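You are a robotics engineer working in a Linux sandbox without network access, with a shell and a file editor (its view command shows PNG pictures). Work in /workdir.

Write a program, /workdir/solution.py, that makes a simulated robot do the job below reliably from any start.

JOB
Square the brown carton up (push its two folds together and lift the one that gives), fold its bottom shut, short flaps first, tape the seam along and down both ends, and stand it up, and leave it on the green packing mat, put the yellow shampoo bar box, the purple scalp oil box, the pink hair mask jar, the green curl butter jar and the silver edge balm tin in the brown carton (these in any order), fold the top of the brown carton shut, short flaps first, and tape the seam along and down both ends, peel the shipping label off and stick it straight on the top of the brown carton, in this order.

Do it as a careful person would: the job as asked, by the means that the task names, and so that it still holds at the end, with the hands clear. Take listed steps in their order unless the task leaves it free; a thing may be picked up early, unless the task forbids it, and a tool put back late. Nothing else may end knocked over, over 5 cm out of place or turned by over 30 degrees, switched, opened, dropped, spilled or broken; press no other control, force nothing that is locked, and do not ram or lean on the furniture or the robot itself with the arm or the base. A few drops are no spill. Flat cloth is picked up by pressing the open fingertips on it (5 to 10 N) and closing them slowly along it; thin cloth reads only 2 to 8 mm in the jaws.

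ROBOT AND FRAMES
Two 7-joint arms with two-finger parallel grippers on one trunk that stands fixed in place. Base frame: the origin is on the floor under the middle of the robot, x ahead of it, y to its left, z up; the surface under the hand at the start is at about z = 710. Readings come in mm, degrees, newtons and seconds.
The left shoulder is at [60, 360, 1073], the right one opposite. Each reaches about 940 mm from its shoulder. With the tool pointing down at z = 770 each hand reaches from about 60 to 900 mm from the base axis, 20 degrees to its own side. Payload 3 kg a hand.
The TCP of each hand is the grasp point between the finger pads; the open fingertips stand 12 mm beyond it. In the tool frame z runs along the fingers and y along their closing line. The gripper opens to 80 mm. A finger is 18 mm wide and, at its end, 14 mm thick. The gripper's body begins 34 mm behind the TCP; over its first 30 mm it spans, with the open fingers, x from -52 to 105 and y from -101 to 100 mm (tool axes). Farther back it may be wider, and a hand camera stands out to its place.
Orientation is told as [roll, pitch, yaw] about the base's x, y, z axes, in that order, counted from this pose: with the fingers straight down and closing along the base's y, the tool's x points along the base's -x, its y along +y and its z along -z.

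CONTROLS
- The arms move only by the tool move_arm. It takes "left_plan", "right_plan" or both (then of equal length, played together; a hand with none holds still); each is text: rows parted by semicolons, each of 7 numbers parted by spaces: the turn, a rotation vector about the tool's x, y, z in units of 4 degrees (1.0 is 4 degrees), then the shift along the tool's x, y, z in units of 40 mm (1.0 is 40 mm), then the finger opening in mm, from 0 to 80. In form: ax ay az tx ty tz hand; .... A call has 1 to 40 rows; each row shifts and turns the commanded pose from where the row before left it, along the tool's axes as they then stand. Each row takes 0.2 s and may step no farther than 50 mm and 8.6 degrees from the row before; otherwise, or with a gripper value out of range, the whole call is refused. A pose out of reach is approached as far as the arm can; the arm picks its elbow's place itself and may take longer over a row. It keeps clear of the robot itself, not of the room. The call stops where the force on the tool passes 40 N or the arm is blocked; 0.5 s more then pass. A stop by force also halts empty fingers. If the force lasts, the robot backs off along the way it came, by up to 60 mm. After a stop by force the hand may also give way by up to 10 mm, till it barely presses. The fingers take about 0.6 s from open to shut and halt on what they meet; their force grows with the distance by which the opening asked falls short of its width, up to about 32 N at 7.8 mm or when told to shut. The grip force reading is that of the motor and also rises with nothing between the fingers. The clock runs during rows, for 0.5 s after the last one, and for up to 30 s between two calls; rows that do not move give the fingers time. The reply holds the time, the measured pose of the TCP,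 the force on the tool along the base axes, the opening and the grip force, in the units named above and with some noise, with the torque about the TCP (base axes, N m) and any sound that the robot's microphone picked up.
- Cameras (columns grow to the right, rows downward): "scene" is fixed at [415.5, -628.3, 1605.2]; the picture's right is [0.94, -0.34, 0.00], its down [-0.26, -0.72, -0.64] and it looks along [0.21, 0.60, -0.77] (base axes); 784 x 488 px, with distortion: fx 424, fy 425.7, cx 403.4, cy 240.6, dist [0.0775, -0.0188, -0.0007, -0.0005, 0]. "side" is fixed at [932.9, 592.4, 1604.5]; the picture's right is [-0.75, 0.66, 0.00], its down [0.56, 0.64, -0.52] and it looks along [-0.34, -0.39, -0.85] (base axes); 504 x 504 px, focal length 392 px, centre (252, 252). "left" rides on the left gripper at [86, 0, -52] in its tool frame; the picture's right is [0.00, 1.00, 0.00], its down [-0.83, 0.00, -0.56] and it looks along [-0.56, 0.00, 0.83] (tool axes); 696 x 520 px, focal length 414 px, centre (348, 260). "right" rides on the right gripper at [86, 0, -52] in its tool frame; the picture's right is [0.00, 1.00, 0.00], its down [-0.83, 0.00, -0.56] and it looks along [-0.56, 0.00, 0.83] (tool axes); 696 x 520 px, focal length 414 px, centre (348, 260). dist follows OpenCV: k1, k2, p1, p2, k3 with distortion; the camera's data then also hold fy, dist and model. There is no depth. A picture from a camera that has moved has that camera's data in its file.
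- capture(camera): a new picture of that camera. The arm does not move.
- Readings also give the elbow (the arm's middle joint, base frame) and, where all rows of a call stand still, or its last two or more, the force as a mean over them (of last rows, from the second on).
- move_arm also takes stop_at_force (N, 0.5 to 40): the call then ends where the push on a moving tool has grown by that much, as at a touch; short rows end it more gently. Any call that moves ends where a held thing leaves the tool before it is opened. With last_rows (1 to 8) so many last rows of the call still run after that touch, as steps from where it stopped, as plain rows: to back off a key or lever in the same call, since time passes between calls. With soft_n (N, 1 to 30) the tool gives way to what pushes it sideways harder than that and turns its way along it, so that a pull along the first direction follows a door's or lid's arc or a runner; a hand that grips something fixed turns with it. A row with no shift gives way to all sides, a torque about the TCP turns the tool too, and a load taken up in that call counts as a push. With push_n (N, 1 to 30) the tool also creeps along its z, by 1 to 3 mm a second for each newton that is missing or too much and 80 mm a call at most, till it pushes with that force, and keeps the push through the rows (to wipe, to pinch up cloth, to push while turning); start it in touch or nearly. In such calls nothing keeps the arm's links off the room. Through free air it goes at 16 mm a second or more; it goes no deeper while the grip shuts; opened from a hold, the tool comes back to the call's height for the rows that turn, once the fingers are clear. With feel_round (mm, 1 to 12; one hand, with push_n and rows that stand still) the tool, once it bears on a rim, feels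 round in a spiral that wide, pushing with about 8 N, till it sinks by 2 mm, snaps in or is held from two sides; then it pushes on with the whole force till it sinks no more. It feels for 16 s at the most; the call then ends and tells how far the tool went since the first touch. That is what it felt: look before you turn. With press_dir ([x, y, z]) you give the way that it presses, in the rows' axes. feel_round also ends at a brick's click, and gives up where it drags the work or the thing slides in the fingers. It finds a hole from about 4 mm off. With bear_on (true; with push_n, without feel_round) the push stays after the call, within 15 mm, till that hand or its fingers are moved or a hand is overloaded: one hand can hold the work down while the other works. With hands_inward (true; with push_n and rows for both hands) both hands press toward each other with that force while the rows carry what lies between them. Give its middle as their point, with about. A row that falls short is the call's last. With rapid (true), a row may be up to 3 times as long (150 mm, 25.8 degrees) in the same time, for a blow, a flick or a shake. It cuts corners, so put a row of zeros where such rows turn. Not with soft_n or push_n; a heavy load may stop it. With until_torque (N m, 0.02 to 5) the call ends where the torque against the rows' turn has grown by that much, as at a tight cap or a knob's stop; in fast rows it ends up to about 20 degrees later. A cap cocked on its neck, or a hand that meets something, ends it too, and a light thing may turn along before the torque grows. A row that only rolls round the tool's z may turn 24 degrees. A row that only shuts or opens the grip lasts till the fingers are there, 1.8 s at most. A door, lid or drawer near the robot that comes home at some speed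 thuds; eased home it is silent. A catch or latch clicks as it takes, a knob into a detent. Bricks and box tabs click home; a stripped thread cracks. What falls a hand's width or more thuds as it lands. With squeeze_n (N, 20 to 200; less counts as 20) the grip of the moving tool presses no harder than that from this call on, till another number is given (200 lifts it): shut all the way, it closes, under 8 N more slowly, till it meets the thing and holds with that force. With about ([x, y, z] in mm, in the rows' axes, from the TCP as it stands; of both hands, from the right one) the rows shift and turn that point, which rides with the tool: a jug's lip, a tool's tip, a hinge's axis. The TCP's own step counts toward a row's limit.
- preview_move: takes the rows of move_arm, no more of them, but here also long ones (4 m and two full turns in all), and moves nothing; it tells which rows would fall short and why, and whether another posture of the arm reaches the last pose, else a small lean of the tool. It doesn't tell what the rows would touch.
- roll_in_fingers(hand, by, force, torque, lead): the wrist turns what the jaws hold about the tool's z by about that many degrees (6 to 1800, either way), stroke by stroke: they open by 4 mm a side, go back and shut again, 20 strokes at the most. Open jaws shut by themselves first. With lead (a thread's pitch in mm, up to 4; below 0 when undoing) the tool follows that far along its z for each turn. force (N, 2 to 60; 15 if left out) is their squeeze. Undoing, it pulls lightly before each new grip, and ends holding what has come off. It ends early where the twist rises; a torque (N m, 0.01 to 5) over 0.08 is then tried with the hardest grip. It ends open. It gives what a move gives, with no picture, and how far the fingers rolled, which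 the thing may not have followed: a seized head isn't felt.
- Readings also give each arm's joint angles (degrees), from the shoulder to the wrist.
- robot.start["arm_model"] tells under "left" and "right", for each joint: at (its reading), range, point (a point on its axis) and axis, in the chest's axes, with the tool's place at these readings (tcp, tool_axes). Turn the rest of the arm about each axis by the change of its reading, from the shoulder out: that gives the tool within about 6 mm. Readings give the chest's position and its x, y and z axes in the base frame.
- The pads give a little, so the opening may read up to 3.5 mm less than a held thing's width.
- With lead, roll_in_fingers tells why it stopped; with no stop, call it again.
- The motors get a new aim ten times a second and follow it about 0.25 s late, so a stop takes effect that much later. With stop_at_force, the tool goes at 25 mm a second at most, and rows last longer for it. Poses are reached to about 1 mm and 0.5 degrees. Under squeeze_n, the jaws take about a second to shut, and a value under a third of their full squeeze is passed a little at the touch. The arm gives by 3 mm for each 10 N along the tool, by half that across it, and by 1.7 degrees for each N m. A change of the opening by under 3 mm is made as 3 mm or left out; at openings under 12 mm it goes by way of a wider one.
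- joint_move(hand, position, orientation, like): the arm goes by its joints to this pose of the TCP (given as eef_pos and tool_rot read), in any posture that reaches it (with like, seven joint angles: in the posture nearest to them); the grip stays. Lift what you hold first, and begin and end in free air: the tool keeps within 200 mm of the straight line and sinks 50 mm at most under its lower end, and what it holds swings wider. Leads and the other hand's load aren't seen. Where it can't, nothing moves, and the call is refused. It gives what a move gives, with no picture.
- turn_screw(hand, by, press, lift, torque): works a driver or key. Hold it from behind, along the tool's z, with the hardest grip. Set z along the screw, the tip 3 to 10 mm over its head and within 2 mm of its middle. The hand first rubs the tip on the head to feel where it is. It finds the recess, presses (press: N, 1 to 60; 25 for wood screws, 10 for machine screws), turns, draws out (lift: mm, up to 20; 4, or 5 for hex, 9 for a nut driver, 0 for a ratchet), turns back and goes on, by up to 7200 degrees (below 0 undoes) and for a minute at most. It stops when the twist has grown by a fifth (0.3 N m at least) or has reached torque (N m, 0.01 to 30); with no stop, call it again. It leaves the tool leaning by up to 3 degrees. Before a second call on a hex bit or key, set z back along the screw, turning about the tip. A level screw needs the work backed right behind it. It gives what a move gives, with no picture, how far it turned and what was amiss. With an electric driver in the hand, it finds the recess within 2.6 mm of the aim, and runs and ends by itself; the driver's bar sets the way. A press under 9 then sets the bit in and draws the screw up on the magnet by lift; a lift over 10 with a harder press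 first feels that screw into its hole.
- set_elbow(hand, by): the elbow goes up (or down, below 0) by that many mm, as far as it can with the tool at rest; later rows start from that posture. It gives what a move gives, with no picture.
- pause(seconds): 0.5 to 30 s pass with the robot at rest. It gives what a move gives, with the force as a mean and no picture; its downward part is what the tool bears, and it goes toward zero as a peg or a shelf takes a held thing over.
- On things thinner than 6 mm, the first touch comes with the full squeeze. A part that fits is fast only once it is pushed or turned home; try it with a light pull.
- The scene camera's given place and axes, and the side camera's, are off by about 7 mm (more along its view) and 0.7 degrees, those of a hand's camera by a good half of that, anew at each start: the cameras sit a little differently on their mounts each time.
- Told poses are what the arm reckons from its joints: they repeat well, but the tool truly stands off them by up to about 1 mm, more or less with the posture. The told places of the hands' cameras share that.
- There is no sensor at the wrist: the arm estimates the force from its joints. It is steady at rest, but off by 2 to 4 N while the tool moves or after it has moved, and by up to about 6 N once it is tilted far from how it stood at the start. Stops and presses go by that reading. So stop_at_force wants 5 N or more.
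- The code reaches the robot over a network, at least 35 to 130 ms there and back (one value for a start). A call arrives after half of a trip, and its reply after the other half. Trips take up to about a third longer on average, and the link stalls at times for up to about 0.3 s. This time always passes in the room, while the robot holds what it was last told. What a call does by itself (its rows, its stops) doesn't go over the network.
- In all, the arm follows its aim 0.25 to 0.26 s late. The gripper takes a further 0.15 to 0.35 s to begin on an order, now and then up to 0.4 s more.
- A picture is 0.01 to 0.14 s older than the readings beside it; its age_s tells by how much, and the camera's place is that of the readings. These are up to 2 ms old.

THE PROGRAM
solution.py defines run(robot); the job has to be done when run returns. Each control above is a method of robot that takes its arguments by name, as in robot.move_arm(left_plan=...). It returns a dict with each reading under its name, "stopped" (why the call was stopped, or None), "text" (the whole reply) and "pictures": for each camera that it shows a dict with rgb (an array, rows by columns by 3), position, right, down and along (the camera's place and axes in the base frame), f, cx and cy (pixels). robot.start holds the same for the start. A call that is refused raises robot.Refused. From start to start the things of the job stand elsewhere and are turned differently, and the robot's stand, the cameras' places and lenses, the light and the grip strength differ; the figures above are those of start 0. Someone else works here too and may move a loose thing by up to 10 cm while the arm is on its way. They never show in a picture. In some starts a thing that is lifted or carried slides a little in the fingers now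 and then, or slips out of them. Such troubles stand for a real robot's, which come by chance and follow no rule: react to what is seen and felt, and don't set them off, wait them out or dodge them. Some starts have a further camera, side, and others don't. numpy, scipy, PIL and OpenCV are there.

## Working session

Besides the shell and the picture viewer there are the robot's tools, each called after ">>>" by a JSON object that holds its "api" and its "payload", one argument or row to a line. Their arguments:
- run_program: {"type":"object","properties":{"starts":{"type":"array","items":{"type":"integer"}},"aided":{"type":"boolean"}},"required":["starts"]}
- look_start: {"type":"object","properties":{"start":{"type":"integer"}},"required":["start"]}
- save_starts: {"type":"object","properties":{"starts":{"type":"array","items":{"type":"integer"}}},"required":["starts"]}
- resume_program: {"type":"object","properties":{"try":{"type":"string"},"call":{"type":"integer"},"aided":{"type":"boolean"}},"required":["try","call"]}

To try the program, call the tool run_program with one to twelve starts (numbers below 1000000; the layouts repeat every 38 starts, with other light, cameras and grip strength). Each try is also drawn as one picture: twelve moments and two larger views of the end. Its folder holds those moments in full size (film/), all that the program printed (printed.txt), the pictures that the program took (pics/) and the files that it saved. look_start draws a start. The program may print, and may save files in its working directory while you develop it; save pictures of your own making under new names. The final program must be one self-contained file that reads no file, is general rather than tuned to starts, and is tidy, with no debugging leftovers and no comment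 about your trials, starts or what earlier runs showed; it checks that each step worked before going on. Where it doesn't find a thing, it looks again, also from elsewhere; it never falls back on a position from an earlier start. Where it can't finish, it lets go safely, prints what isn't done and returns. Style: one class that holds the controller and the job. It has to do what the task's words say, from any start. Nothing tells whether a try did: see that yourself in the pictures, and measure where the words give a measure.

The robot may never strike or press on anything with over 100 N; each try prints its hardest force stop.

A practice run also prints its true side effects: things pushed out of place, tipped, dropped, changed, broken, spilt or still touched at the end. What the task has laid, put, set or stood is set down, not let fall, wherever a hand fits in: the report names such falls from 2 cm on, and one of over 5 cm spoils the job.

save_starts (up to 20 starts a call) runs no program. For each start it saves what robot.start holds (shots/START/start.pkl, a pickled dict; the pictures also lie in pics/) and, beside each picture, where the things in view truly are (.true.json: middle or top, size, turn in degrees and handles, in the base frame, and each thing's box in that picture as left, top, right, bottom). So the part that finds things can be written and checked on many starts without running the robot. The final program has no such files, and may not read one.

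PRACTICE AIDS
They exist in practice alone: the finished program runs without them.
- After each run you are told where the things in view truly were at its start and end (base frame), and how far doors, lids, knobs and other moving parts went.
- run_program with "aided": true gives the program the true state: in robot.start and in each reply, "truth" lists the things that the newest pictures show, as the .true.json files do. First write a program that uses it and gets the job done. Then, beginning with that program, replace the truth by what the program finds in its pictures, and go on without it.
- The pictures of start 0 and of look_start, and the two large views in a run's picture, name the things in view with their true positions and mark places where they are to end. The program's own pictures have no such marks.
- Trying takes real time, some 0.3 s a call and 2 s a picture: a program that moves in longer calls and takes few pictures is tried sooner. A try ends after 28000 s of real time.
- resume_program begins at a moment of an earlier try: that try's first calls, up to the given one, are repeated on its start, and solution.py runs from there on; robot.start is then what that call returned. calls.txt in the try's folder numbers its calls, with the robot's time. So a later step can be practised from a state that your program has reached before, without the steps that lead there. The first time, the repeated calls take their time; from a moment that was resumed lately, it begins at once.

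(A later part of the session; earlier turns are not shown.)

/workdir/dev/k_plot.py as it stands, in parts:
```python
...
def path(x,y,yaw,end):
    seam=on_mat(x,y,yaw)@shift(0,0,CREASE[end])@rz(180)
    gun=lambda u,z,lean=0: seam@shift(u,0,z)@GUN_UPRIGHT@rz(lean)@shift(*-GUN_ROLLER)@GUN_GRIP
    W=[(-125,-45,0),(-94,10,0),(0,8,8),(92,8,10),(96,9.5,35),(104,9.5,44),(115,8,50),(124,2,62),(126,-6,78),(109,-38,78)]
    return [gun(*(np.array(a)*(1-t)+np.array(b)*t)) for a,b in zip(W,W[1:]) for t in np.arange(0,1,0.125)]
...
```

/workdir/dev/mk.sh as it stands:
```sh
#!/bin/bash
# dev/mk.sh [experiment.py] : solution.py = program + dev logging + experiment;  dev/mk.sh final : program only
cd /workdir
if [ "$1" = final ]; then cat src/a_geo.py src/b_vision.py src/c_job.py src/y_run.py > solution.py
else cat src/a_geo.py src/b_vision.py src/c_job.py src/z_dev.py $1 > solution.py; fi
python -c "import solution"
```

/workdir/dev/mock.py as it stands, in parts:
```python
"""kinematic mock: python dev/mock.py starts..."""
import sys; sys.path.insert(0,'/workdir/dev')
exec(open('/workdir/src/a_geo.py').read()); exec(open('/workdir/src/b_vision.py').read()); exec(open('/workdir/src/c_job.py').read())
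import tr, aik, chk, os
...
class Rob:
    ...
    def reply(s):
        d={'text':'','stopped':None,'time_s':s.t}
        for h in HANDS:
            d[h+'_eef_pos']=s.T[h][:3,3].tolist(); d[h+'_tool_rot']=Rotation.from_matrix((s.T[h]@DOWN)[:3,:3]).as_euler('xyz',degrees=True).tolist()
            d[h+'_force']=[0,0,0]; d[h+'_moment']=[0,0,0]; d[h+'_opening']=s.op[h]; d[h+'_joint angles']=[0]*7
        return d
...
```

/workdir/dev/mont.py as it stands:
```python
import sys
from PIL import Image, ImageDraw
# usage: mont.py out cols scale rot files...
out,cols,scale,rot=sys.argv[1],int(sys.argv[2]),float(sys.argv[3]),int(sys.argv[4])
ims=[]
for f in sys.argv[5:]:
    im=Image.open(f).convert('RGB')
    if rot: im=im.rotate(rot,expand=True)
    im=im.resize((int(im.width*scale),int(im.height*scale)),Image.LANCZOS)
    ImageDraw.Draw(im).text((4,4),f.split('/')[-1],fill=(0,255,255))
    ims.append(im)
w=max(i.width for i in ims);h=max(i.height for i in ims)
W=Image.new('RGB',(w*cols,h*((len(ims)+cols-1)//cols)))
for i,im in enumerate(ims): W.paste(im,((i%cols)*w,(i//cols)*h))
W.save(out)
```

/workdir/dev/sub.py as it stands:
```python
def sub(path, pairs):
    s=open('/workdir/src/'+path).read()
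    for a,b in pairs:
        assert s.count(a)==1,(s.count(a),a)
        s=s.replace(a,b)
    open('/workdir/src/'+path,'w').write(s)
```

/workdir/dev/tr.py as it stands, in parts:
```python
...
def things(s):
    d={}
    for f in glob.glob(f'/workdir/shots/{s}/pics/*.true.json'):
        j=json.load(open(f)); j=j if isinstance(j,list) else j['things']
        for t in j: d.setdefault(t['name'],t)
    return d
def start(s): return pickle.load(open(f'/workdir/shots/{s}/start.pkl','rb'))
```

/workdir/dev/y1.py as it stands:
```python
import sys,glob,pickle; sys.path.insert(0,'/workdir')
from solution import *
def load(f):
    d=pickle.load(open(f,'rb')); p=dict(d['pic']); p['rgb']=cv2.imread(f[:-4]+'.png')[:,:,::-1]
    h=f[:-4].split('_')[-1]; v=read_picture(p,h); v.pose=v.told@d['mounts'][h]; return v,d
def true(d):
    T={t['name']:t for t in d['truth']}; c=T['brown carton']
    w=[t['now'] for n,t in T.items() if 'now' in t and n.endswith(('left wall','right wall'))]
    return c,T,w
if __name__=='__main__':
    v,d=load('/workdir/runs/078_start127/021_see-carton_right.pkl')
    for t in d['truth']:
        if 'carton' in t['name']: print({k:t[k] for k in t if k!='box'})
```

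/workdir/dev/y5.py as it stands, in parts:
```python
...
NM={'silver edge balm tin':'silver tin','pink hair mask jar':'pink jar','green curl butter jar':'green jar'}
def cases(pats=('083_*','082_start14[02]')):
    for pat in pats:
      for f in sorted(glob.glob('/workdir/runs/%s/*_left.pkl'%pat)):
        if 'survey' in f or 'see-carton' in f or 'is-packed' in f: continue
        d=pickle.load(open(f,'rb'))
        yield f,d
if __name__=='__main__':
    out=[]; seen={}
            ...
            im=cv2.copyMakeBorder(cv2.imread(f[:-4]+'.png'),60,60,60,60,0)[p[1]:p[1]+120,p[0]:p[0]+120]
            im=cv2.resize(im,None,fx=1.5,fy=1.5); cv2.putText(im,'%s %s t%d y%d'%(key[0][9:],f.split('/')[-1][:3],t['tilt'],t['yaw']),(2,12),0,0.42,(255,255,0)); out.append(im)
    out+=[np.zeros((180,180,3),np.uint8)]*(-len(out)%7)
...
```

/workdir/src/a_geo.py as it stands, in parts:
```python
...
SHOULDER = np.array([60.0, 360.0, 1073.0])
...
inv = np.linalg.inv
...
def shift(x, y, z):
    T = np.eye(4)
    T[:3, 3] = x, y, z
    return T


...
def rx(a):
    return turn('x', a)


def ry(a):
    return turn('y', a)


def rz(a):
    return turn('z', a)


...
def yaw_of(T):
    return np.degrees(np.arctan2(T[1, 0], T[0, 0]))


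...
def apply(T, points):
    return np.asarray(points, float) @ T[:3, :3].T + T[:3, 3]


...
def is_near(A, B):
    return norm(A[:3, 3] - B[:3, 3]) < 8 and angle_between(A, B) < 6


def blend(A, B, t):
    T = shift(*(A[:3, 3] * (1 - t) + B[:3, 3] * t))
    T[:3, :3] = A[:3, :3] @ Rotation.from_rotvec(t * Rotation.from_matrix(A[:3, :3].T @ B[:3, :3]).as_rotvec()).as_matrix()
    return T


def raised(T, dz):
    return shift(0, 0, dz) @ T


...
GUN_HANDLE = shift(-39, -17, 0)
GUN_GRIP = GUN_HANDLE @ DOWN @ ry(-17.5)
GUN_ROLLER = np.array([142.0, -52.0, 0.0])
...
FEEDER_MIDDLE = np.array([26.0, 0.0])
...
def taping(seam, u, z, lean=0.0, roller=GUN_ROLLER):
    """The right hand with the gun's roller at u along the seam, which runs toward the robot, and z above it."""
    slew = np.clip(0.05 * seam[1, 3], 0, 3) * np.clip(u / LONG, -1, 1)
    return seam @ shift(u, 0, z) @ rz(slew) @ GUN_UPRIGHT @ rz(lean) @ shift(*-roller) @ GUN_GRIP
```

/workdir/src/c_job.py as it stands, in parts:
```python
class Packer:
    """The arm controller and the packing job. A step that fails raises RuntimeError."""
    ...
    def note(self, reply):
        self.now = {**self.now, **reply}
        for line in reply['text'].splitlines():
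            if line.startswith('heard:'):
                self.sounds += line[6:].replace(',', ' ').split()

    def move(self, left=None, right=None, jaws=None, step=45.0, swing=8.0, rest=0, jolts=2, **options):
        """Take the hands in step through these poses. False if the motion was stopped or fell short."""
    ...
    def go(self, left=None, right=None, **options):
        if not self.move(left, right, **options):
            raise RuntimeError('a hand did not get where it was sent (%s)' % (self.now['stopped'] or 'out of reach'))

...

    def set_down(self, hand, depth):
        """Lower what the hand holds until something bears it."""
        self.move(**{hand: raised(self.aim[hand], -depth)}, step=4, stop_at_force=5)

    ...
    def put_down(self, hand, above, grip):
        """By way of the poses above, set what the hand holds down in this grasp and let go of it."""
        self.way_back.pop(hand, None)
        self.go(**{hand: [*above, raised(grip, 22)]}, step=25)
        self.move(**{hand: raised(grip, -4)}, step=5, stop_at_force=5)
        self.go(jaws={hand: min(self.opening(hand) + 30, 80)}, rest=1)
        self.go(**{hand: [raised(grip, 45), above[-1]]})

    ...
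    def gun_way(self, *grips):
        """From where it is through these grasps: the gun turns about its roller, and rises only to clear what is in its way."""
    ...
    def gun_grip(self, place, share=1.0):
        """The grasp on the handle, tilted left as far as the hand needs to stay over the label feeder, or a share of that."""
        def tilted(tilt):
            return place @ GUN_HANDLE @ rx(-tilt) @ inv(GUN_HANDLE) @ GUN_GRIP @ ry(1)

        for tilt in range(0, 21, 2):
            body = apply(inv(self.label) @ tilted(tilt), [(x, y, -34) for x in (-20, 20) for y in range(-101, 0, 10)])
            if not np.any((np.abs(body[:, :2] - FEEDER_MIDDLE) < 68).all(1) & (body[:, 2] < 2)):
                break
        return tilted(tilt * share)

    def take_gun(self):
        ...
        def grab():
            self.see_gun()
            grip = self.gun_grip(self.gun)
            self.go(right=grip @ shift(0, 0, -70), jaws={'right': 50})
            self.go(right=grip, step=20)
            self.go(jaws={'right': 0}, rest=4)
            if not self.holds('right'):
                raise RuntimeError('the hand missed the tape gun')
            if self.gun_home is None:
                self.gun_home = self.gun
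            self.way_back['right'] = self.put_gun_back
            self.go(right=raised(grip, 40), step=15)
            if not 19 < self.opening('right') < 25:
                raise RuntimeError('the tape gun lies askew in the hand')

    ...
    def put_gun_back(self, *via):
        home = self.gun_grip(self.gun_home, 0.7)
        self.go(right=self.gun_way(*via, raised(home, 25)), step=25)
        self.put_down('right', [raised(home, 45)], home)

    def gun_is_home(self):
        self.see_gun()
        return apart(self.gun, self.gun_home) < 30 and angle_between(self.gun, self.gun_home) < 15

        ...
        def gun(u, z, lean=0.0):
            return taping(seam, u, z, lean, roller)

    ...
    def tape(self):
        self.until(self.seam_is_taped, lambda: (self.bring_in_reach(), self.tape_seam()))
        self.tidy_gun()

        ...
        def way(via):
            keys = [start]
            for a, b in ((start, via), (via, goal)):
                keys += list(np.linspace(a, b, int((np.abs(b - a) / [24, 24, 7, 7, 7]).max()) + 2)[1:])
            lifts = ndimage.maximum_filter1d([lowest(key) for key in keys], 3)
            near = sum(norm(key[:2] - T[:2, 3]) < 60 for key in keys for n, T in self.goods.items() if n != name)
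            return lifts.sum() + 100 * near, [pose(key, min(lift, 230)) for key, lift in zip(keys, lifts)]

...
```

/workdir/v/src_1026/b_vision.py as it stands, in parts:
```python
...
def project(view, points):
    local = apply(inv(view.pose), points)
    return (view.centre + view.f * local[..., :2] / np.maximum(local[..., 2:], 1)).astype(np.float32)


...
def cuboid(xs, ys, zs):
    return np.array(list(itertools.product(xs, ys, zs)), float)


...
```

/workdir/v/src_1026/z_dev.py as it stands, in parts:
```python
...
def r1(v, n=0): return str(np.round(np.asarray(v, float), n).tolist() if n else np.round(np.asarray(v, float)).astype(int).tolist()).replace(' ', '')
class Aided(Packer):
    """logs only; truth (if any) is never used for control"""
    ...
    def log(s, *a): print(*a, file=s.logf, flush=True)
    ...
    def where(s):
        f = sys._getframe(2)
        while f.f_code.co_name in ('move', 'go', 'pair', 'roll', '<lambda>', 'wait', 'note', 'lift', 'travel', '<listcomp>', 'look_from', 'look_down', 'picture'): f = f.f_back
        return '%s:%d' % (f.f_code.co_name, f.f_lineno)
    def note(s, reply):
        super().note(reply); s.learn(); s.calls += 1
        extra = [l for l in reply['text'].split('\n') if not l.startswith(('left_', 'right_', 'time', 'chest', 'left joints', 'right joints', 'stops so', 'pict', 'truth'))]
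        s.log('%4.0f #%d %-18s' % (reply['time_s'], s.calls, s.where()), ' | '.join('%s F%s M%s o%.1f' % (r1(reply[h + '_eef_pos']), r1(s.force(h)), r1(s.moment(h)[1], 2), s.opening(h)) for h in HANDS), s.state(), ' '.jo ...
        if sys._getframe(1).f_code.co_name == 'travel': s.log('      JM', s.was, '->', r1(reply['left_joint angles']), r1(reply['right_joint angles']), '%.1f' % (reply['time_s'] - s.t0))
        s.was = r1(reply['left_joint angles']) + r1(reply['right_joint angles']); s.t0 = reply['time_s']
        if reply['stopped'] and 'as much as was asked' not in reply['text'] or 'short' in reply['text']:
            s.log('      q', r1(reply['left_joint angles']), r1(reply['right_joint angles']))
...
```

```bash
cd /workdir && sed -n '250,262p' runs/089_start155/log.txt | cut -c1-230; python dev/mont.py /tmp/m.png 2 1 0 runs/089_start167/024_seek_right.png $(ls runs/089_start167/film/* | sed -n 7p); ls runs/089_start167/film runs/089_start167 | head -20; sed -n '94,97p' runs/089_start167/calls.txt | cut -c1-400
```

```text
 504 #269 draw_clear:825     [742,340,991] F[0,1,-1] M-0.12 o79.7 | [570,-197,1058] F[-1,-1,0] M-0.06 o79.9 C[521,43,764] y90 t90 ftf=-12 ltf=-82 lw=90 rtf=-82 rw=90 
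 506 #270 step_back:851      [572,279,1032] F[0,1,2] M0.0 o79.7 | [570,-189,1029] F[0,0,1] M0.0 o79.9 C[521,43,764] y90 t90 btf=-12 ftf=-12 ltf=-82 lw=90 rtf=-82 rw=90 
LOOK 57 ('top', -82, -12) [599,44] 90.0 skew -0 off [0,0] 0 C[521,43,764] y90 t90 btf=-12 ftf=-12 ltf=-82 lw=90 rtf=-82 rw=90
 509 #273 is_packed:1583     [620,44,983] F[-1,0,2] M-0.16 o79.7 | [570,-190,1029] F[-1,1,0] M-0.15 o79.9 C[521,43,764] y90 t90 btf=-12 ftf=-12 ltf=-82 lw=90 rtf=-82 rw=90 
 510 #275 step_back:850      [621,44,991] F[-1,0,1] M-0.11 o79.7 | [570,-190,1029] F[-1,1,0] M-0.15 o79.9 C[521,43,764] y90 t90 btf=-12 ftf=-12 ltf=-82 lw=90 rtf=-82 rw=90 
 513 #276 step_back:851      [572,279,1033] F[-1,0,0] M-0.19 o79.7 | [570,-189,1029] F[-2,0,0] M-0.1 o79.9 C[521,43,764] y90 t90 btf=-12 ftf=-12 ltf=-82 lw=90 rtf=-82 rw=90 
 516 #277 seek:956           [712,346,985] F[-1,0,0] M-0.14 o79.7 | [570,-190,1029] F[0,0,1] M-0.04 o79.9 C[521,43,764] y90 t90 btf=-12 ftf=-12 ltf=-82 lw=90 rtf=-82 rw=90 
SEEK 59 purple box 1 [740,346,744] 96 tilt 0 ((90, 34, 34),) err [0.8,0.7]
 521 #279 pick:1522          [740,347,791] F[-1,0,1] M-0.17 o61.9 | [570,-190,1029] F[1,0,1] M-0.03 o79.9 C[521,43,764] y90 t90 ftf=-12 ltf=-82 lw=90 rbf=90 rtf=-82 rw=90 
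 524 #280 pick:1523          [740,347,745] F[-2,0,0] M-0.19 o61.9 | [570,-190,1029] F[0,0,1] M-0.03 o79.9 C[521,43,764] y90 t90 ftf=-12 ltf=-82 lw=90 rbf=90 rtf=-82 rw=90 
 525 #281 pick:1525          [740,347,745] F[-1,0,0] M-0.16 o33.4 | [570,-190,1029] F[0,0,1] M-0.04 o79.9 C[521,43,764] y90 t90 ftf=-12 ltf=-82 lw=90 rbf=90 rtf=-82 rw=90 
 529 #282 carry:1509         [607,301,816] F[-1,0,0] M-0.22 o33.4 | [570,-190,1029] F[-1,0,0] M-0.04 o79.9 C[521,43,764] y90 t90 btf=-12 ftf=-12 ltf=-82 rbf=90 rtf=-82 rw=90 
FOLLOW [0.0,0.0] 0.0
runs/089_start167:
001_survey_left.pkl
001_survey_left.png
002_survey_left.pkl
002_survey_left.png
003_survey_right.pkl
003_survey_right.png
004_survey_right.pkl
004_survey_right.png
005_seek_right.pkl
005_seek_right.png
006_seek_right.pkl
006_seek_right.png
007_see-carton_left.pkl
007_see-carton_left.png
008_see-carton_right.pkl
008_see-carton_right.png
009_see-carton_left.pkl
009_see-carton_left.png
010_see-carton_right.pkl
94 177.9 s move_arm
95 179.5 s move_arm
96 181.1 s pause
97 182.5 s move_arm
```

```bash
cd /workdir && cat > /tmp/a.py <<'E'
import sys; sys.path.insert(0,'/workdir/dev')
from y1 import *
d=pickle.load(open('/workdir/runs/089_start167/026_seek_right.pkl','rb')); s=d['state']
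p=Packer.__new__(Packer); p.__dict__.update(s)
np.set_printoptions(precision=1,suppress=True)
print(p.label[:3,3],yaw_of(p.label),p.gun[:3,3],yaw_of(p.gun))
g=p.gun_grip(p.gun); print(g)
print(apply(inv(p.label)@g,[(x,y,-34) for x in (-20,20) for y in (-101,-61,-1)]))
for t in d['truth']: print({k:t[k] for k in t if k!='box'}) if 'feeder' in t['name'] or 'label' in t['name'] else 0
E
python /tmp/a.py; cat dev/chk.py | head -40
```

```text
[ 631.9 -394.7  785. ] 0.125 [ 653.2 -253.4  739.3] 2.000000000000014
[[  -1.    -0.     0.3  614.8]
 [  -0.1    1.    -0.1 -271.7]
 [  -0.3   -0.1   -0.9  739.3]
 [   0.     0.     0.     1. ]]
[[ -4.2  28.9   6.7]
 [ -5.5  68.4   1. ]
 [ -7.5 127.8  -7.6]
 [-42.5  26.   -4.5]
 [-43.8  65.5 -10.3]
 [-45.7 124.9 -18.9]]
{'name': 'shipping label', 'centre': [634.0, -396.0, 785.0], 'size': [76.0, 114.0, 0.0], 'yaw': -90.0, 'tilt': 0, 'foot_top_z': [784.0, 786.0]}
import sys; sys.path.insert(0,'/workdir/dev')
from motion import *; from kin import ARM
np.set_printoptions(suppress=True, linewidth=160)
Q0={'left':np.array([-4.1,-23.8,3,151.8,1.5,51.9,-2.3]),'right':np.array([4.1,-23.8,-3,151.8,-1.5,51.9,2.3])}
def hand_spheres(op):
    S=[]
    for s in (-1,1):
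        for z,r,o in ((5,8,7),(-8,9,8),(-22,11,12)): S.append((0,s*(op/2+o),z,r))
    for y in np.linspace(-81,81,7):
        for z in (-54,-74,-94): S.append((0,y,z,22))
    S+=[(-38,0,-63,17),(93,0,-66,21),(62,0,-82,10),(40,0,-95,10),(0,0,-130,46),(0,0,-160,46)]
    return np.array(S,float)
def world(T,S): return np.c_[S[:,:3]@T[:3,:3].T+T[:3,3],S[:,3]]
def arm_spheres(h,q):
    T,P,A=ARM[h].fk(q)
    w=T[:3,3]-207*T[:3,2]
    pts=[(w,50),(w-35*T[:3,2],48),(P[5],58),((P[5]+w)/2,52)]
    for t in np.linspace(0,1,7)[1:]: pts.append((P[5]*(1-t)+P[3]*t,62))
    return np.array([np.r_[p,r] for p,r in pts])
def ss(A,B): return (np.linalg.norm(A[:,None,:3]-B[None,:,:3],axis=2)-A[:,None,3]-B[None,:,3]).min()
def sbox(S,T,half):
    d=np.abs((S[:,:3]-T[:3,3])@T[:3,:3])-half
    return (np.linalg.norm(np.maximum(d,0),axis=1)+np.minimum(d.max(1),0)-S[:,3]).min()
GUN=np.array([(x,-17,0,17) for x in range(-140,-20,20)]+[(35+28*cosd(a),9+28*sind(a),0,31) for a in range(0,360,45)]+[(x,y,z,14) for x,y in ((142,-52),(125,-32),(105,-35)) for z in (-16,0,16)],float)
def dense(path,step=40,swing=12):
    out=[path[0]]
    for a,b in zip(path,path[1:]):
        n=int(np.ceil(max(np.linalg.norm(a[:3,3]-b[:3,3])/step,angle_between(a,b)/swing,1)))
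        out+=[blend(a,b,(i+1)/n) for i in range(n)]
    return out
def follow(h,path,q=None):
    q=Q0[h] if q is None else q
    qs=[];worst=0
    for i,T in enumerate(path):
        q,e,a=ARM[h].ik(T,q,it=60 if i==0 else 22)
        worst=max(worst,e+3*a); qs.append(q)
    return np.array(qs),worst
def viahome(h,path):
    T0=ARM[h].fk(Q0[h])[0]
    pre=dense([T0,path[0]],80,20)
```

View /tmp/m.png

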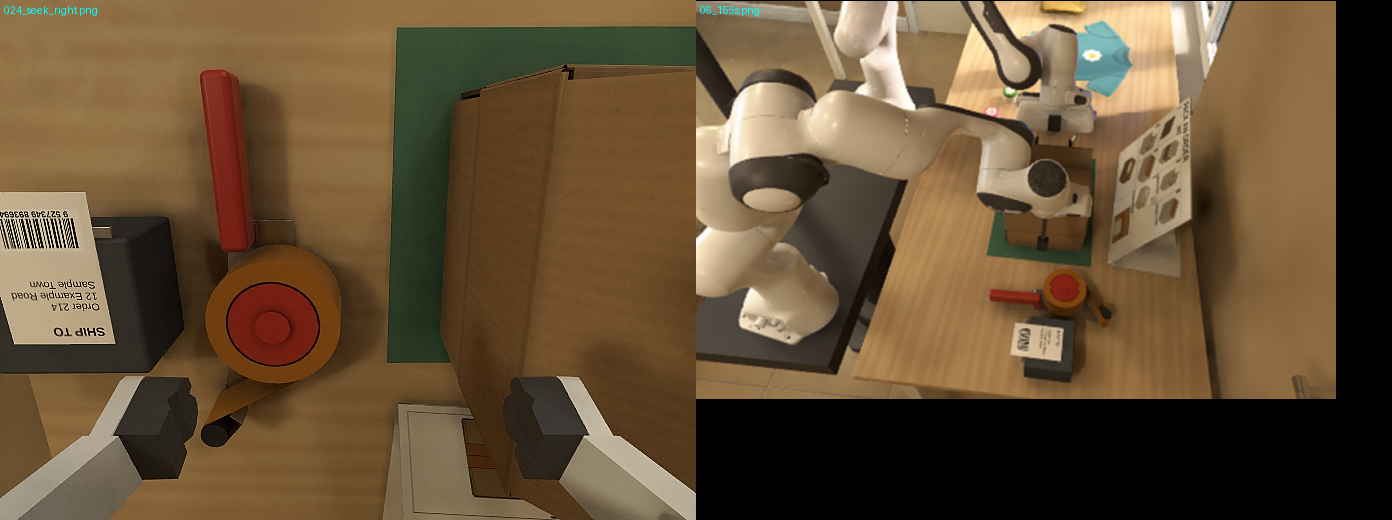

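```bash
cd /workdir && python - <<'E'
import sys; sys.path.insert(0,'dev')
from sub import sub
sub('c_job.py',[("""            body = apply(inv(self.label) @ tilted(tilt), [(x, y, -34) for x in (-20, 20) for y in range(-101, 0, 10)])
""","""            body = apply(inv(self.label) @ tilted(tilt), cuboid(range(-20, 21, 5), range(-101, 0, 5), [-34]))
"""),
("""            self.go(right=grip @ shift(0, 0, -70), jaws={'right': 50})
            self.go(right=grip, step=20)
            self.go(jaws={'right': 0}, rest=4)
""","""            self.go(right=[grip @ shift(0, 0, -70), grip @ shift(0, 0, -40)], jaws={'right': 50})
            self.move(right=grip, step=10, stop_at_force=14)
            if is_near(self.aim['right'], grip):
                self.go(jaws={'right': 0}, rest=4)
"""),
("""        self.go(right=self.gun_way(*via, raised(home, 25)), step=25)
        self.put_down(""","""        way = self.gun_way(*via, raised(home, 25))
        for first in range(0, len(way), 4):
            self.go(right=way[first:first + 4], step=25)
            self.raise_elbow('right')
        self.put_down("""),
("""    def set_down(self, hand, depth):""","""    def raise_elbow(self, hand):
        \"\"\"An elbow that has swung far down would bring the forearm down on the work.\"\"\"
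        sunk = SHOULDER[2] + 300 - self.now[hand + '_elbow'][2]
        if sunk > 50:
            with contextlib.suppress(self.robot.Refused):
                self.note(self.robot.set_elbow(hand=hand, by=sunk))

    def set_down(self, hand, depth):"""),
])
s=open('src/z_dev.py').read()
s=s.replace("        s.was = r1(","        if s.where().startswith(('put_gun_back', 'raise_elbow')): s.log('      elbow', r1(reply['right_elbow']), r1(reply['right_joint angles']))\n        s.was = r1(")
open('src/z_dev.py','w').write(s)
s=open('dev/mock.py').read()
s=s.replace("d[h+'_joint angles']=[0]*7","d[h+'_joint angles']=[0]*7; d[h+'_elbow']=[0,0,1400]")
open('dev/mock.py','w').write(s)
E
dev/mk.sh; cat > /tmp/a.py <<'E'
import sys; sys.path.insert(0,'/workdir/dev')
from y1 import *
import tr
out=[]
for k in range(38):
    d=tr.things(k)
    if 'red tape gun' not in d: continue
    p=Packer.__new__(Packer); t=d['shipping label']; p.label=shift(*t['centre'][:2],785)@rz(t['yaw']+90); t=d['red tape gun']; G=shift(*t['centre'][:2],739)@rz(t['yaw'])
    def tilt(xs,ys):
        for a in range(0,21,2):
            body=apply(inv(p.label)@G@GUN_HANDLE@rx(-a)@inv(GUN_HANDLE)@GUN_GRIP@ry(1),cuboid(xs,ys,[-34]))
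            if not np.any((np.abs(body[:, :2] - FEEDER_MIDDLE) < 68).all(1) & (body[:, 2] < 2)): break
        return a
    out.append('%d:%d/%d'%(k,tilt((-20,20),range(-101,0,10)),tilt(range(-20,21,5),range(-101,0,5))))
print(' '.join(out))
print([(j['range']) for j in tr.start(0)['arm_model']['right']['joints']] if 'joints' in tr.start(0)['arm_model']['right'] else tr.start(0)['arm_model']['right'])
E
python /tmp/a.py; grep -n "put_gun_back\|tape_seam:13[34]" runs/089_start162/log.txt | cut -c1-60 | head -30
```

```text
0:0/0 2:0/0 3:6/8 4:14/14 6:14/14 8:16/16 9:14/14 13:14/16 14:14/14 16:0/0 17:16/18 18:0/0 19:10/12 20:0/0 21:16/16 23:0/0 25:8/8 26:16/18 28:0/0 29:20/20 30:16/16 32:0/0 34:16/18 35:0/0 36:0/0 37:10/14
{'at': [30.94, 3.31, 4.85, 131.37, -0.37, 45.4, 36.03], 'range': [[-164.0, 164.0], [-99.0, 99.0], [-164.0, 164.0], [6.0, 174.0], [-164.0, 164.0], [-33.0, 179.0], [-209.0, 119.0]], 'point': [[60.0, -360.0, 0.0], [60.0, -360.0, 0.0], [75.6, -350.6, 315.5], [142.4, -302.5, 310.7], [410.4, -108.0, 99.5], [410.4, -108.0, 99.5], [481.5, -56.3, -7.6]], 'axis': [[0.0, 0.0, 1.0], [-0.5141, 0.8577, 0.0], [0.0495, 0.0297, 0.9983], [-0.5847, 0.8112, 0.0049], [0.575, 0.4186, -0.703], [-0.5884, 0.8086, 0.0003], [-0.0012, -0.0005, -1.0]], 'slides': [False, False, False, False, False, False, False], 'tcp': [481.4, -56.3, -107.6], 'tool_axes': [[-1.0, -0.0002, 0.0012], [-0.0002, 1.0, -0.0005], [-0.0012, -0.0005, -1.0]]}
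109: 227 #120 tape_seam:1331     [656,-44,904] F[-4,0,14] M-
110: 230 #121 tape_seam:1332     [660,-43,904] F[5,0,11] M0.
111: 233 #122 tape_seam:1335     [659,-43,904] F[2,0,12] M0.
112: 234 #123 tape_seam:1335     [659,-43,904] F[2,0,13] M0.
113: 235 #124 tape_seam:1335     [659,-43,904] F[2,0,12] M0.
114: 237 #125 tape_seam:1341     [659,-43,904] F[2,0,12] M0.
115: 240 #126 tape_seam:1342     [656,156,1019] F[-1,-1,-1] 
116: 248 #127 put_gun_back:1261  [656,156,1019] F[-2,0,-1] M
119:TROUBLE a hand did not get where it was sent (stopped in
350: 700 #364 tape_seam:1331     [642,-43,830] F[-4,0,13] M-
352: 703 #365 tape_seam:1332     [645,-42,830] F[4,-1,10] M-
353: 706 #366 tape_seam:1335     [645,-42,830] F[3,0,11] M-0
354: 708 #367 tape_seam:1341     [645,-42,830] F[2,1,11] M-0
355: 711 #368 tape_seam:1342     [642,156,947] F[-2,-1,0] M-
356: 718 #369 put_gun_back:1261  [642,156,947] F[-3,-1,-1] M
```

```bash
cd /workdir && cat > dev/x9.py <<'E'

def restore(robot, f):
    b = Aided(robot); b.__dict__.update(pickle.load(open(f, 'rb'))['state']); b.mat_views = [0] * 20
    return b
def run(robot):
    if robot.start['right_opening'] < 30:
        b = restore(robot, '/workdir/runs/089_start162/024_seek_right.pkl' if 0 else STATE); b.jaws['right'] = 0; b.gun_home = b.gun
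        seam = b.seam()
        half_way = blend(taping(seam, 0, 0, 40) @ inv(GUN_GRIP), b.gun_home, 0.6)
        half_way[:3, 3] = apply(b.carton, [-150, -215, 0])
        b.put_gun_back(half_way @ shift(*-GUN_ROLLER) @ GUN_GRIP)
        print(b.gun_is_home(), r1(b.gun[:3, 3] - b.gun_home[:3, 3]))
    else:
        b = restore(robot, '/workdir/runs/089_start167/024_seek_right.pkl'); b.tape()
E
ls runs/089_start162 | grep seek_right | head; grep -n "SEEK.*gun" runs/089_start162/log.txt; grep -l "resume\|restore\|__dict__" dev/x*.py; sed -n '124,128p' runs/089_start162/calls.txt
```

```text
005_seek_right.pkl
005_seek_right.png
006_seek_right.pkl
006_seek_right.png
007_seek_right.pkl
007_seek_right.png
022_seek_right.pkl
022_seek_right.png
023_seek_right.pkl
023_seek_right.png
8:SEEK 6 tape gun 2 [730,-302,739] -7 tilt 0 () err [1.1,-1.9]
74:SEEK 23 tape gun 2 [729,-299,739] -7 tilt 0 () err [0.5,0.8]
136:SEEK 29 tape gun 2 [730,-326,741] -12 tilt 2 () err [-0.7,1.0]
316:SEEK 70 tape gun 2 [731,-326,739] -11 tilt 0 () err [0.4,0.9]
374:SEEK 76 tape gun 2 [730,-329,739] -11 tilt 0 () err [0.5,0.6]
dev/x1.py
dev/x9.py
124 235.3 s move_arm
125 237.1 s move_arm
126 240.0 s move_arm
127 247.6 s move_arm
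128 248.7 s move_arm
```

```bash
cd /workdir && cat dev/x1.py | cut -c1-200 | head -20; cat dev/res.py
```

```text
def run(robot):
    b = restore(Aided(robot), '/workdir/runs/073_start12/074_see-carton_right.pkl'); b.see_carton(); b.fold_longs(); print(b.flaps_are(TOP_ROOF, TOP_SHORTS)); b.tape_seam(); print(b.seam_is_taped())

def restore(b, pkl):
    d = pickle.load(open(pkl, 'rb')); vars(b).update(d['state']); b.calls = d['call']; b.mat_views = [None] * 16; b.count = 100
    b.wait(0.5); b.aim = {h: b.tool(h) for h in HANDS}
    return b
```

```bash
cd /workdir && sed -i "s#'/workdir/runs/089_start162/024_seek_right.pkl' if 0 else STATE#'/workdir/runs/089_start162/023_seek_right.pkl'#" dev/x9.py && dev/mk.sh dev/x9.py && head -3 runs/089_start162/calls.txt
```

```text
1 2.0 s move_arm
2 2.1 s capture
3 4.4 s move_arm
```

>>> {"api": "resume_program", "payload": {
  "try": "089_start162",
  "call": 126,
  "aided": true
}}

```text
start 162: the program ran to its end; ended at 269 s after 16 calls; force stops 1, the hardest at 40 N; side effects: none; picture: runs/090_start162/film.png
truly, at the start (base frame, mm): brown carton middle [598.0, 20.0, 714.0], turned -108.0 degrees; green packing mat top [610.0, 5.0, 712.0], turned -90.0 degrees; yellow shampoo bar box middle [642.0, 393.0, 725.0], turned 82.0 degrees; brown carton inside top [555.0, 34.0, 790.0], turned -108.0 degrees; purple scalp oil box middle [686.0, 288.0, 727.0], turned -22.0 degrees; pink hair mask jar middle [575.0, 299.0, 731.0], turned 145.0 degrees; green curl butter jar middle [411.0, 170.0, 731.0], turned 136.0 degrees; silver edge balm tin middle [395.0, 77.0, 724.0], turned 117.0 degrees; shipping label middle [662.0, -464.0, 785.0], turned -92.0 degrees; brown carton back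 top flap middle [635.0, -150.0, 723.0], turned to 0.0 degrees (shut 90.0, open 0.0); brown carton right top flap middle [622.0, -178.0, 716.0], turned to -0.0 degrees (shut 90.0, open 0.0); brown carton back wall middle [551.0, -122.0, 723.0], turned to 178.0 degrees (shut 90.0, open 0.0); red tape gun middle [729.0, -300.0, 739.0], turned -7.0 degrees; brown carton right wall middle [541.0, -151.0, 716.0], turned to 2.0 degrees (shut 90.0, open 0.0); brown carton right bottom flap middle [461.0, -124.0, 716.0], turned to -0.0 degrees (shut 90.0, open 0.0); brown carton back bottom flap middle [466.0, -95.0, 723.0], turned to 0.0 degrees (shut 90.0, open 0.0)
truly, at the end (base frame, mm): brown carton middle [622.0, -136.0, 838.0], turned 1.0 degrees; green packing mat top [610.0, 5.0, 712.0], turned -90.0 degrees; yellow shampoo bar box middle [642.0, 393.0, 725.0], turned 82.0 degrees; brown carton inside top [620.0, -59.0, 883.0], turned 1.0 degrees; purple scalp oil box middle [686.0, 288.0, 727.0], turned -22.0 degrees; pink hair mask jar middle [575.0, 299.0, 731.0], turned 145.0 degrees; green curl butter jar middle [411.0, 170.0, 731.0], turned 136.0 degrees; silver edge balm tin middle [395.0, 77.0, 724.0], turned 117.0 degrees; shipping label middle [662.0, -464.0, 785.0], turned -92.0 degrees; brown carton front bottom flap middle [621.0, -98.0, 889.0], turned to 90.3 degrees (shut 90.0, open 0.0); brown carton right bottom flap middle [692.0, -56.0, 884.0], turned to 91.3 degrees (shut 90.0, open 0.0); brown carton back bottom flap middle [626.0, -20.0, 889.0], turned to 90.3 degrees (shut 90.0, open 0.0); brown carton back wall middle [625.0, 18.0, 838.0], turned to 92.6 degrees (shut 90.0, open 0.0); brown carton right wall middle [730.0, -57.0, 838.0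], turned to 87.4 degrees (shut 90.0, open 0.0); brown carton left bottom flap middle [555.0, -62.0, 885.0], turned to 90.4 degrees (shut 90.0, open 0.0); brown carton front top flap middle [622.0, -135.0, 750.0], turned to 0.6 degrees (shut 90.0, open 0.0)
truly, parts that move: brown carton back top flap turns from 90 (shut) to 0 (open) degrees: 0 at the start, 0 to 0 on the way, 0 at the end; brown carton right top flap turns from 90 (shut) to 0 (open) degrees: -0 at the start, -0 to -0 on the way, 0 at the end; brown carton back wall turns from 90 (shut) to 0 (open) degrees: 178 at the start, 45 to 178 on the way, 92.6 at the end; brown carton right wall turns from 90 (shut) to 0 (open) degrees: 2 at the start, 2 to 135 on the way, 87.4 at the end; brown carton right bottom flap turns from 90 (shut) to 0 (open) degrees: -0 at the start, -0 to 156.7 on the way, 91.3 at the end; brown carton back bottom flap turns from 90 (shut) to 0 (open) degrees: 0 at the start, -1.3 to 90.4 on the way, 90.3 at the end; brown carton left bottom flap turns from 90 (shut) to 0 (open) degrees: 0 at the start, 0 to 150.5 on the way, 90.4 at the end; brown carton front bottom flap turns from 90 (shut) to 0 (open) degrees: 0 at the start, -1.2 to 90.3 on the way, 90.3 at the end
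True [3,-2,0]
```

>>> {"api": "resume_program", "payload": {
  "try": "089_start167",
  "call": 93,
  "aided": true
}}

```text
start 167: the program ran to its end; ended at 306 s after 69 calls; force stops 0; side effects: none; picture: runs/091_start167/film.png
truly, at the start (base frame, mm): brown carton middle [613.0, 102.0, 714.0], turned -161.0 degrees; green packing mat top [610.0, 55.0, 712.0], turned -90.0 degrees; yellow shampoo bar box middle [435.0, 295.0, 725.0], turned -24.0 degrees; brown carton inside top [598.0, 144.0, 790.0], turned -161.0 degrees; purple scalp oil box middle [713.0, 412.0, 727.0], turned -118.0 degrees; pink hair mask jar middle [390.0, 390.0, 731.0], turned -35.0 degrees; green curl butter jar middle [439.0, 506.0, 731.0], turned -8.0 degrees; silver edge balm tin middle [592.0, 364.0, 724.0], turned 92.0 degrees; shipping label middle [634.0, -396.0, 785.0], turned -90.0 degrees; brown carton right top flap middle [471.0, -38.0, 716.0], turned to -0.0 degrees (shut 90.0, open 0.0); brown carton back top flap middle [501.0, -31.0, 723.0], turned to 0.0 degrees (shut 90.0, open 0.0); brown carton right wall middle [443.0, 42.0, 716.0], turned to 2.0 degrees (shut 90.0, open 0.0); brown carton back wall middle [471.0, 52.0, 723.0], turned to 178.0 degrees (shut 90.0, open 0.0); brown carton front bottom flap middle [583.0, 186.0, 714.0], turned to 0.0 degrees (shut 90.0, open 0.0); brown carton left bottom flap middle [613.0, 192.0, 720.0], turned to 0.0 degrees (shut 90.0, open 0.0); brown carton right bottom flap middle [415.0, 122.0, 716.0], turned to -0.0 degrees (shut 90.0, open 0.0)
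truly, at the end (base frame, mm): brown carton middle [622.0, -97.0, 838.0], turned 1.0 degrees; green packing mat top [610.0, 55.0, 712.0], turned -90.0 degrees; yellow shampoo bar box middle [435.0, 295.0, 725.0], turned -24.0 degrees; brown carton inside top [620.0, -21.0, 883.0], turned 1.0 degrees; purple scalp oil box middle [713.0, 412.0, 727.0], turned -118.0 degrees; pink hair mask jar middle [390.0, 390.0, 731.0], turned -35.0 degrees; green curl butter jar middle [439.0, 506.0, 731.0], turned -8.0 degrees; silver edge balm tin middle [592.0, 364.0, 724.0], turned 92.0 degrees; shipping label middle [634.0, -396.0, 785.0], turned -90.0 degrees; brown carton front bottom flap middle [621.0, -59.0, 889.0], turned to 90.3 degrees (shut 90.0, open 0.0); brown carton left bottom flap middle [555.0, -23.0, 885.0], turned to 90.3 degrees (shut 90.0, open 0.0); brown carton right bottom flap middle [692.0, -18.0, 885.0], turned to 90.3 degrees (shut 90.0, open 0.0); brown carton back bottom flap middle [625.0, 18.0, 889.0], turned to 90.3 degrees (shut 90.0, open 0.0); brown carton left wall middle [516.0, -22.0, 838.0], turned to 87.7 degrees (shut 90.0, open 0.0); brown carton back wall middle [625.0, 56.0, 838.0], turned to 92.3 degrees (shut 90.0, open 0.0); brown carton front top flap middle [622.0, -97.0, 750.0], turned to 1.2 degrees (shut 90.0, open 0.0)
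truly, parts that move: brown carton right top flap turns from 90 (shut) to 0 (open) degrees: -0 at the start, -0.1 to -0 on the way, 0 at the end; brown carton back top flap turns from 90 (shut) to 0 (open) degrees: 0 at the start, 0 to 0.5 on the way, 0.4 at the end; brown carton right wall turns from 90 (shut) to 0 (open) degrees: 2 at the start, 2 to 135 on the way, 87.7 at the end; brown carton back wall turns from 90 (shut) to 0 (open) degrees: 178 at the start, 45 to 178 on the way, 92.3 at the end; brown carton front bottom flap turns from 90 (shut) to 0 (open) degrees: 0 at the start, -1.2 to 90.4 on the way, 90.3 at the end; brown carton left bottom flap turns from 90 (shut) to 0 (open) degrees: 0 at the start, 0 to 153.4 on the way, 90.3 at the end; brown carton right bottom flap turns from 90 (shut) to 0 (open) degrees: -0 at the start, -0 to 152.3 on the way, 90.3 at the end; brown carton back bottom flap turns from 90 (shut) to 0 (open) degrees: 0 at the start, -1.2 to 90.4 on the way, 90.3 at the end
```

```bash
cd /workdir; grep -h "elbow\|put_\|grab" runs/090_start162/log.txt runs/091_start167/log.txt | sed 's/\[[-0-9,]*\] F[^|]*| //; s/C\[.*rbf=9.//' | cut -c1-200
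```

```text
 242 #1 put_gun_back:1271  [350,-114,921] F[1,0,-4] M0.5 o21.8  G[393,-117,909] t63 
      elbow [3,-266,1381] [-22,-25,54,167,108,57,-16]
 244 #2 put_gun_back:1271  [318,-199,846] F[1,0,-5] M0.38 o21.8  G[363,-197,842] t36 
      elbow [15,-245,1375] [-30,-23,69,172,106,39,-33]
 246 #3 put_gun_back:1271  [501,-247,813] F[0,1,-6] M0.24 o21.8 C[622,-136,838] y1 t90 bbf=90 fbf=90 lbf=90 lw=87 G[545,-241,811] t14 
      elbow [146,-139,1298] [-93,-38,116,143,88,35,-33]
 248 #4 raise_elbow:803    [502,-247,813] F[1,0,-5] M0.45 o21.8 C[622,-136,838] y1 t90 bbf=90 fbf=90 lbf=90 lw=87 G[546,-241,811] t14 right hand out of reach, approached as far as the arm can: row 1
      elbow [202,-260,1349] [-134,-18,157,146,66,11,-24]
 251 #5 put_gun_back:1271  [690,-313,784] F[-1,0,-4] M0.21 o21.8  G[733,-302,783] t10 
      elbow [280,-168,1219] [-128,-52,137,113,51,21,-17]
 253 #6 raise_elbow:803    [690,-313,784] F[0,0,-5] M0.28 o21.8  G[733,-301,783] t10 right hand out of reach, approached as far as the arm can: row 1
      elbow [310,-290,1271] [-159,-39,164,117,-16,13,30]
 254 #7 put_down:815       [690,-312,761] F[1,0,-5] M0.41 o21.8  G[733,-300,759] t10 
 256 #8 put_down:816       [691,-313,745] F[0,0,-2] M0.32 o21.8  G[734,-301,743] t10 stopped in row 6 (right hand): the force on the tool changed by as much as was asked; the commanded pose now lies o
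 257 #9 put_down:817       [691,-313,745] F[0,1,-1] M0.11 o51.9  
 258 #10 put_down:818       [689,-314,784] F[0,-1,-2] M-0.01 o51.9  
 181 #5 grab:1252          [602,-261,776] F[1,1,1] M0.04 o49.9 C[620,-98,838] y1 t90 bbf=52 fbf=51 
 183 #6 grab:1253          [614,-273,740] F[1,1,0] M0.08 o49.9 C[620,-98,838] y1 t90 bbf=52 fbf=51 
 186 #7 grab:1255          [615,-271,743] F[1,2,5] M-0.08 o25.9 C[620,-98,838] y1 t90 bbf=52 fbf=51 G[652,-252,742] t7 
 187 #8 grab:1261          [614,-272,779] F[2,1,-5] M0.13 o22.1 C[620,-98,838] y1 t90 bbf=52 fbf=51 G[652,-256,772] t19 
 266 #46 put_gun_back:1271  [355,-85,923] F[-1,0,-4] M0.43 o22.1  G[396,-83,911] t64 
      elbow [45,-303,1394] [-7,-15,42,162,106,48,-17]
 268 #47 put_gun_back:1271  [314,-179,842] F[-1,0,-4] M0.14 o22.1  G[356,-170,838] t37 
      elbow [68,-296,1393] [-12,-10,51,169,107,27,-42]
 271 #48 put_gun_back:1271  [460,-216,811] F[0,0,-4] M0.15 o22.1 C[622,-97,838] y1 t90 bbf=90 lbf=90 lw=88 G[501,-203,806] t14 
      elbow [208,-310,1360] [10,14,16,154,41,-1,-7]
 274 #49 put_gun_back:1271  [613,-272,788] F[1,1,-4] M0.28 o22.1  G[651,-255,781] t13 
      elbow [254,-205,1285] [49,37,-34,132,15,5,5]
 275 #50 raise_elbow:803    [612,-272,787] F[2,0,-4] M0.31 o22.1  G[651,-255,781] t13 right hand out of reach, approached as far as the arm can: row 1
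      elbow [268,-249,1299] [37,33,-27,132,-21,6,33]
 276 #51 put_down:815       [612,-272,761] F[2,-1,-4] M0.21 o22.1  G[651,-255,755] t13 
 278 #52 put_down:816       [612,-272,752] F[1,-2,-3] M0.13 o21.8  G[651,-255,747] t13 stopped in row 4 (right hand): the force on the tool changed by as much as was asked; the commanded pose now lies
 280 #53 put_down:817       [613,-272,752] F[1,-1,0] M0.1 o51.8  
 280 #54 put_down:818       [615,-272,785] F[1,0,0] M0.08 o51.8  
```

```bash
cd /workdir && cat > dev/y6.py <<'E'
import sys; sys.path.insert(0,'/workdir/dev')
from y5 import *
def allcases():
    out=[]
    for f,d in cases(('083_*','082_start14[02]','088_start147')):
        for t in d['truth']:
            if t['name'] in NM and t['tilt']>45 and 715<t['centre'][2]<745: out.append((f,t))
    return out
if __name__=='__main__':
    out=[]; seen={}
    for f,t in allcases():
        key=(f.split('/')[-2],t['name'],tuple(np.round(np.array(t['centre'][:2])/20)))
        if key in seen: continue
        v=load(f)[0]; p=project(v,np.array([t['centre']]))[0].astype(int)
        if not(120<p[0]<576 and 60<p[1]<400): continue
        seen[key]=1
        wood=(v.warmth>0.1)&(v.warmth<1.1)&(np.abs(v.tint-0.15)<0.3)
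        def loc(a,k):
            u=np.median(a[wood]); l=cv2.medianBlur(np.uint8(np.clip((np.where(wood,a,u)-u)[::4,::4]*k+128,0,255)),41)
            return a-u-(cv2.resize(np.float32(l),a.shape[::-1])-128)/k
        pale=-loc(v.warmth,150); br=loc(v.light,100)
        ims=[cv2.imread(f[:-4]+'.png'),np.uint8(np.clip(np.dstack([pale*300+60,v.tint*100+80,br*200+100]),0,255)),cv2.cvtColor(np.uint8(np.clip(pale*400+60,0,255)),cv2.COLOR_GRAY2BGR)]
        im=np.vstack([cv2.copyMakeBorder(i,60,60,60,60,0)[p[1]:p[1]+120,p[0]:p[0]+120] for i in ims[::2]])
        cv2.putText(im,'%s %s t%d'%(key[0][9:],f.split('/')[-1][:3],t['tilt']),(2,12),0,0.42,(255,255,0)); out.append(im)
    out+=[np.zeros((240,120,3),np.uint8)]*(-len(out)%11)
    cv2.imwrite('/tmp/m.png',np.vstack([np.hstack(out[i:i+11]) for i in range(0,len(out),11)]))
E
python dev/y6.py
```

```text
(no output)
```

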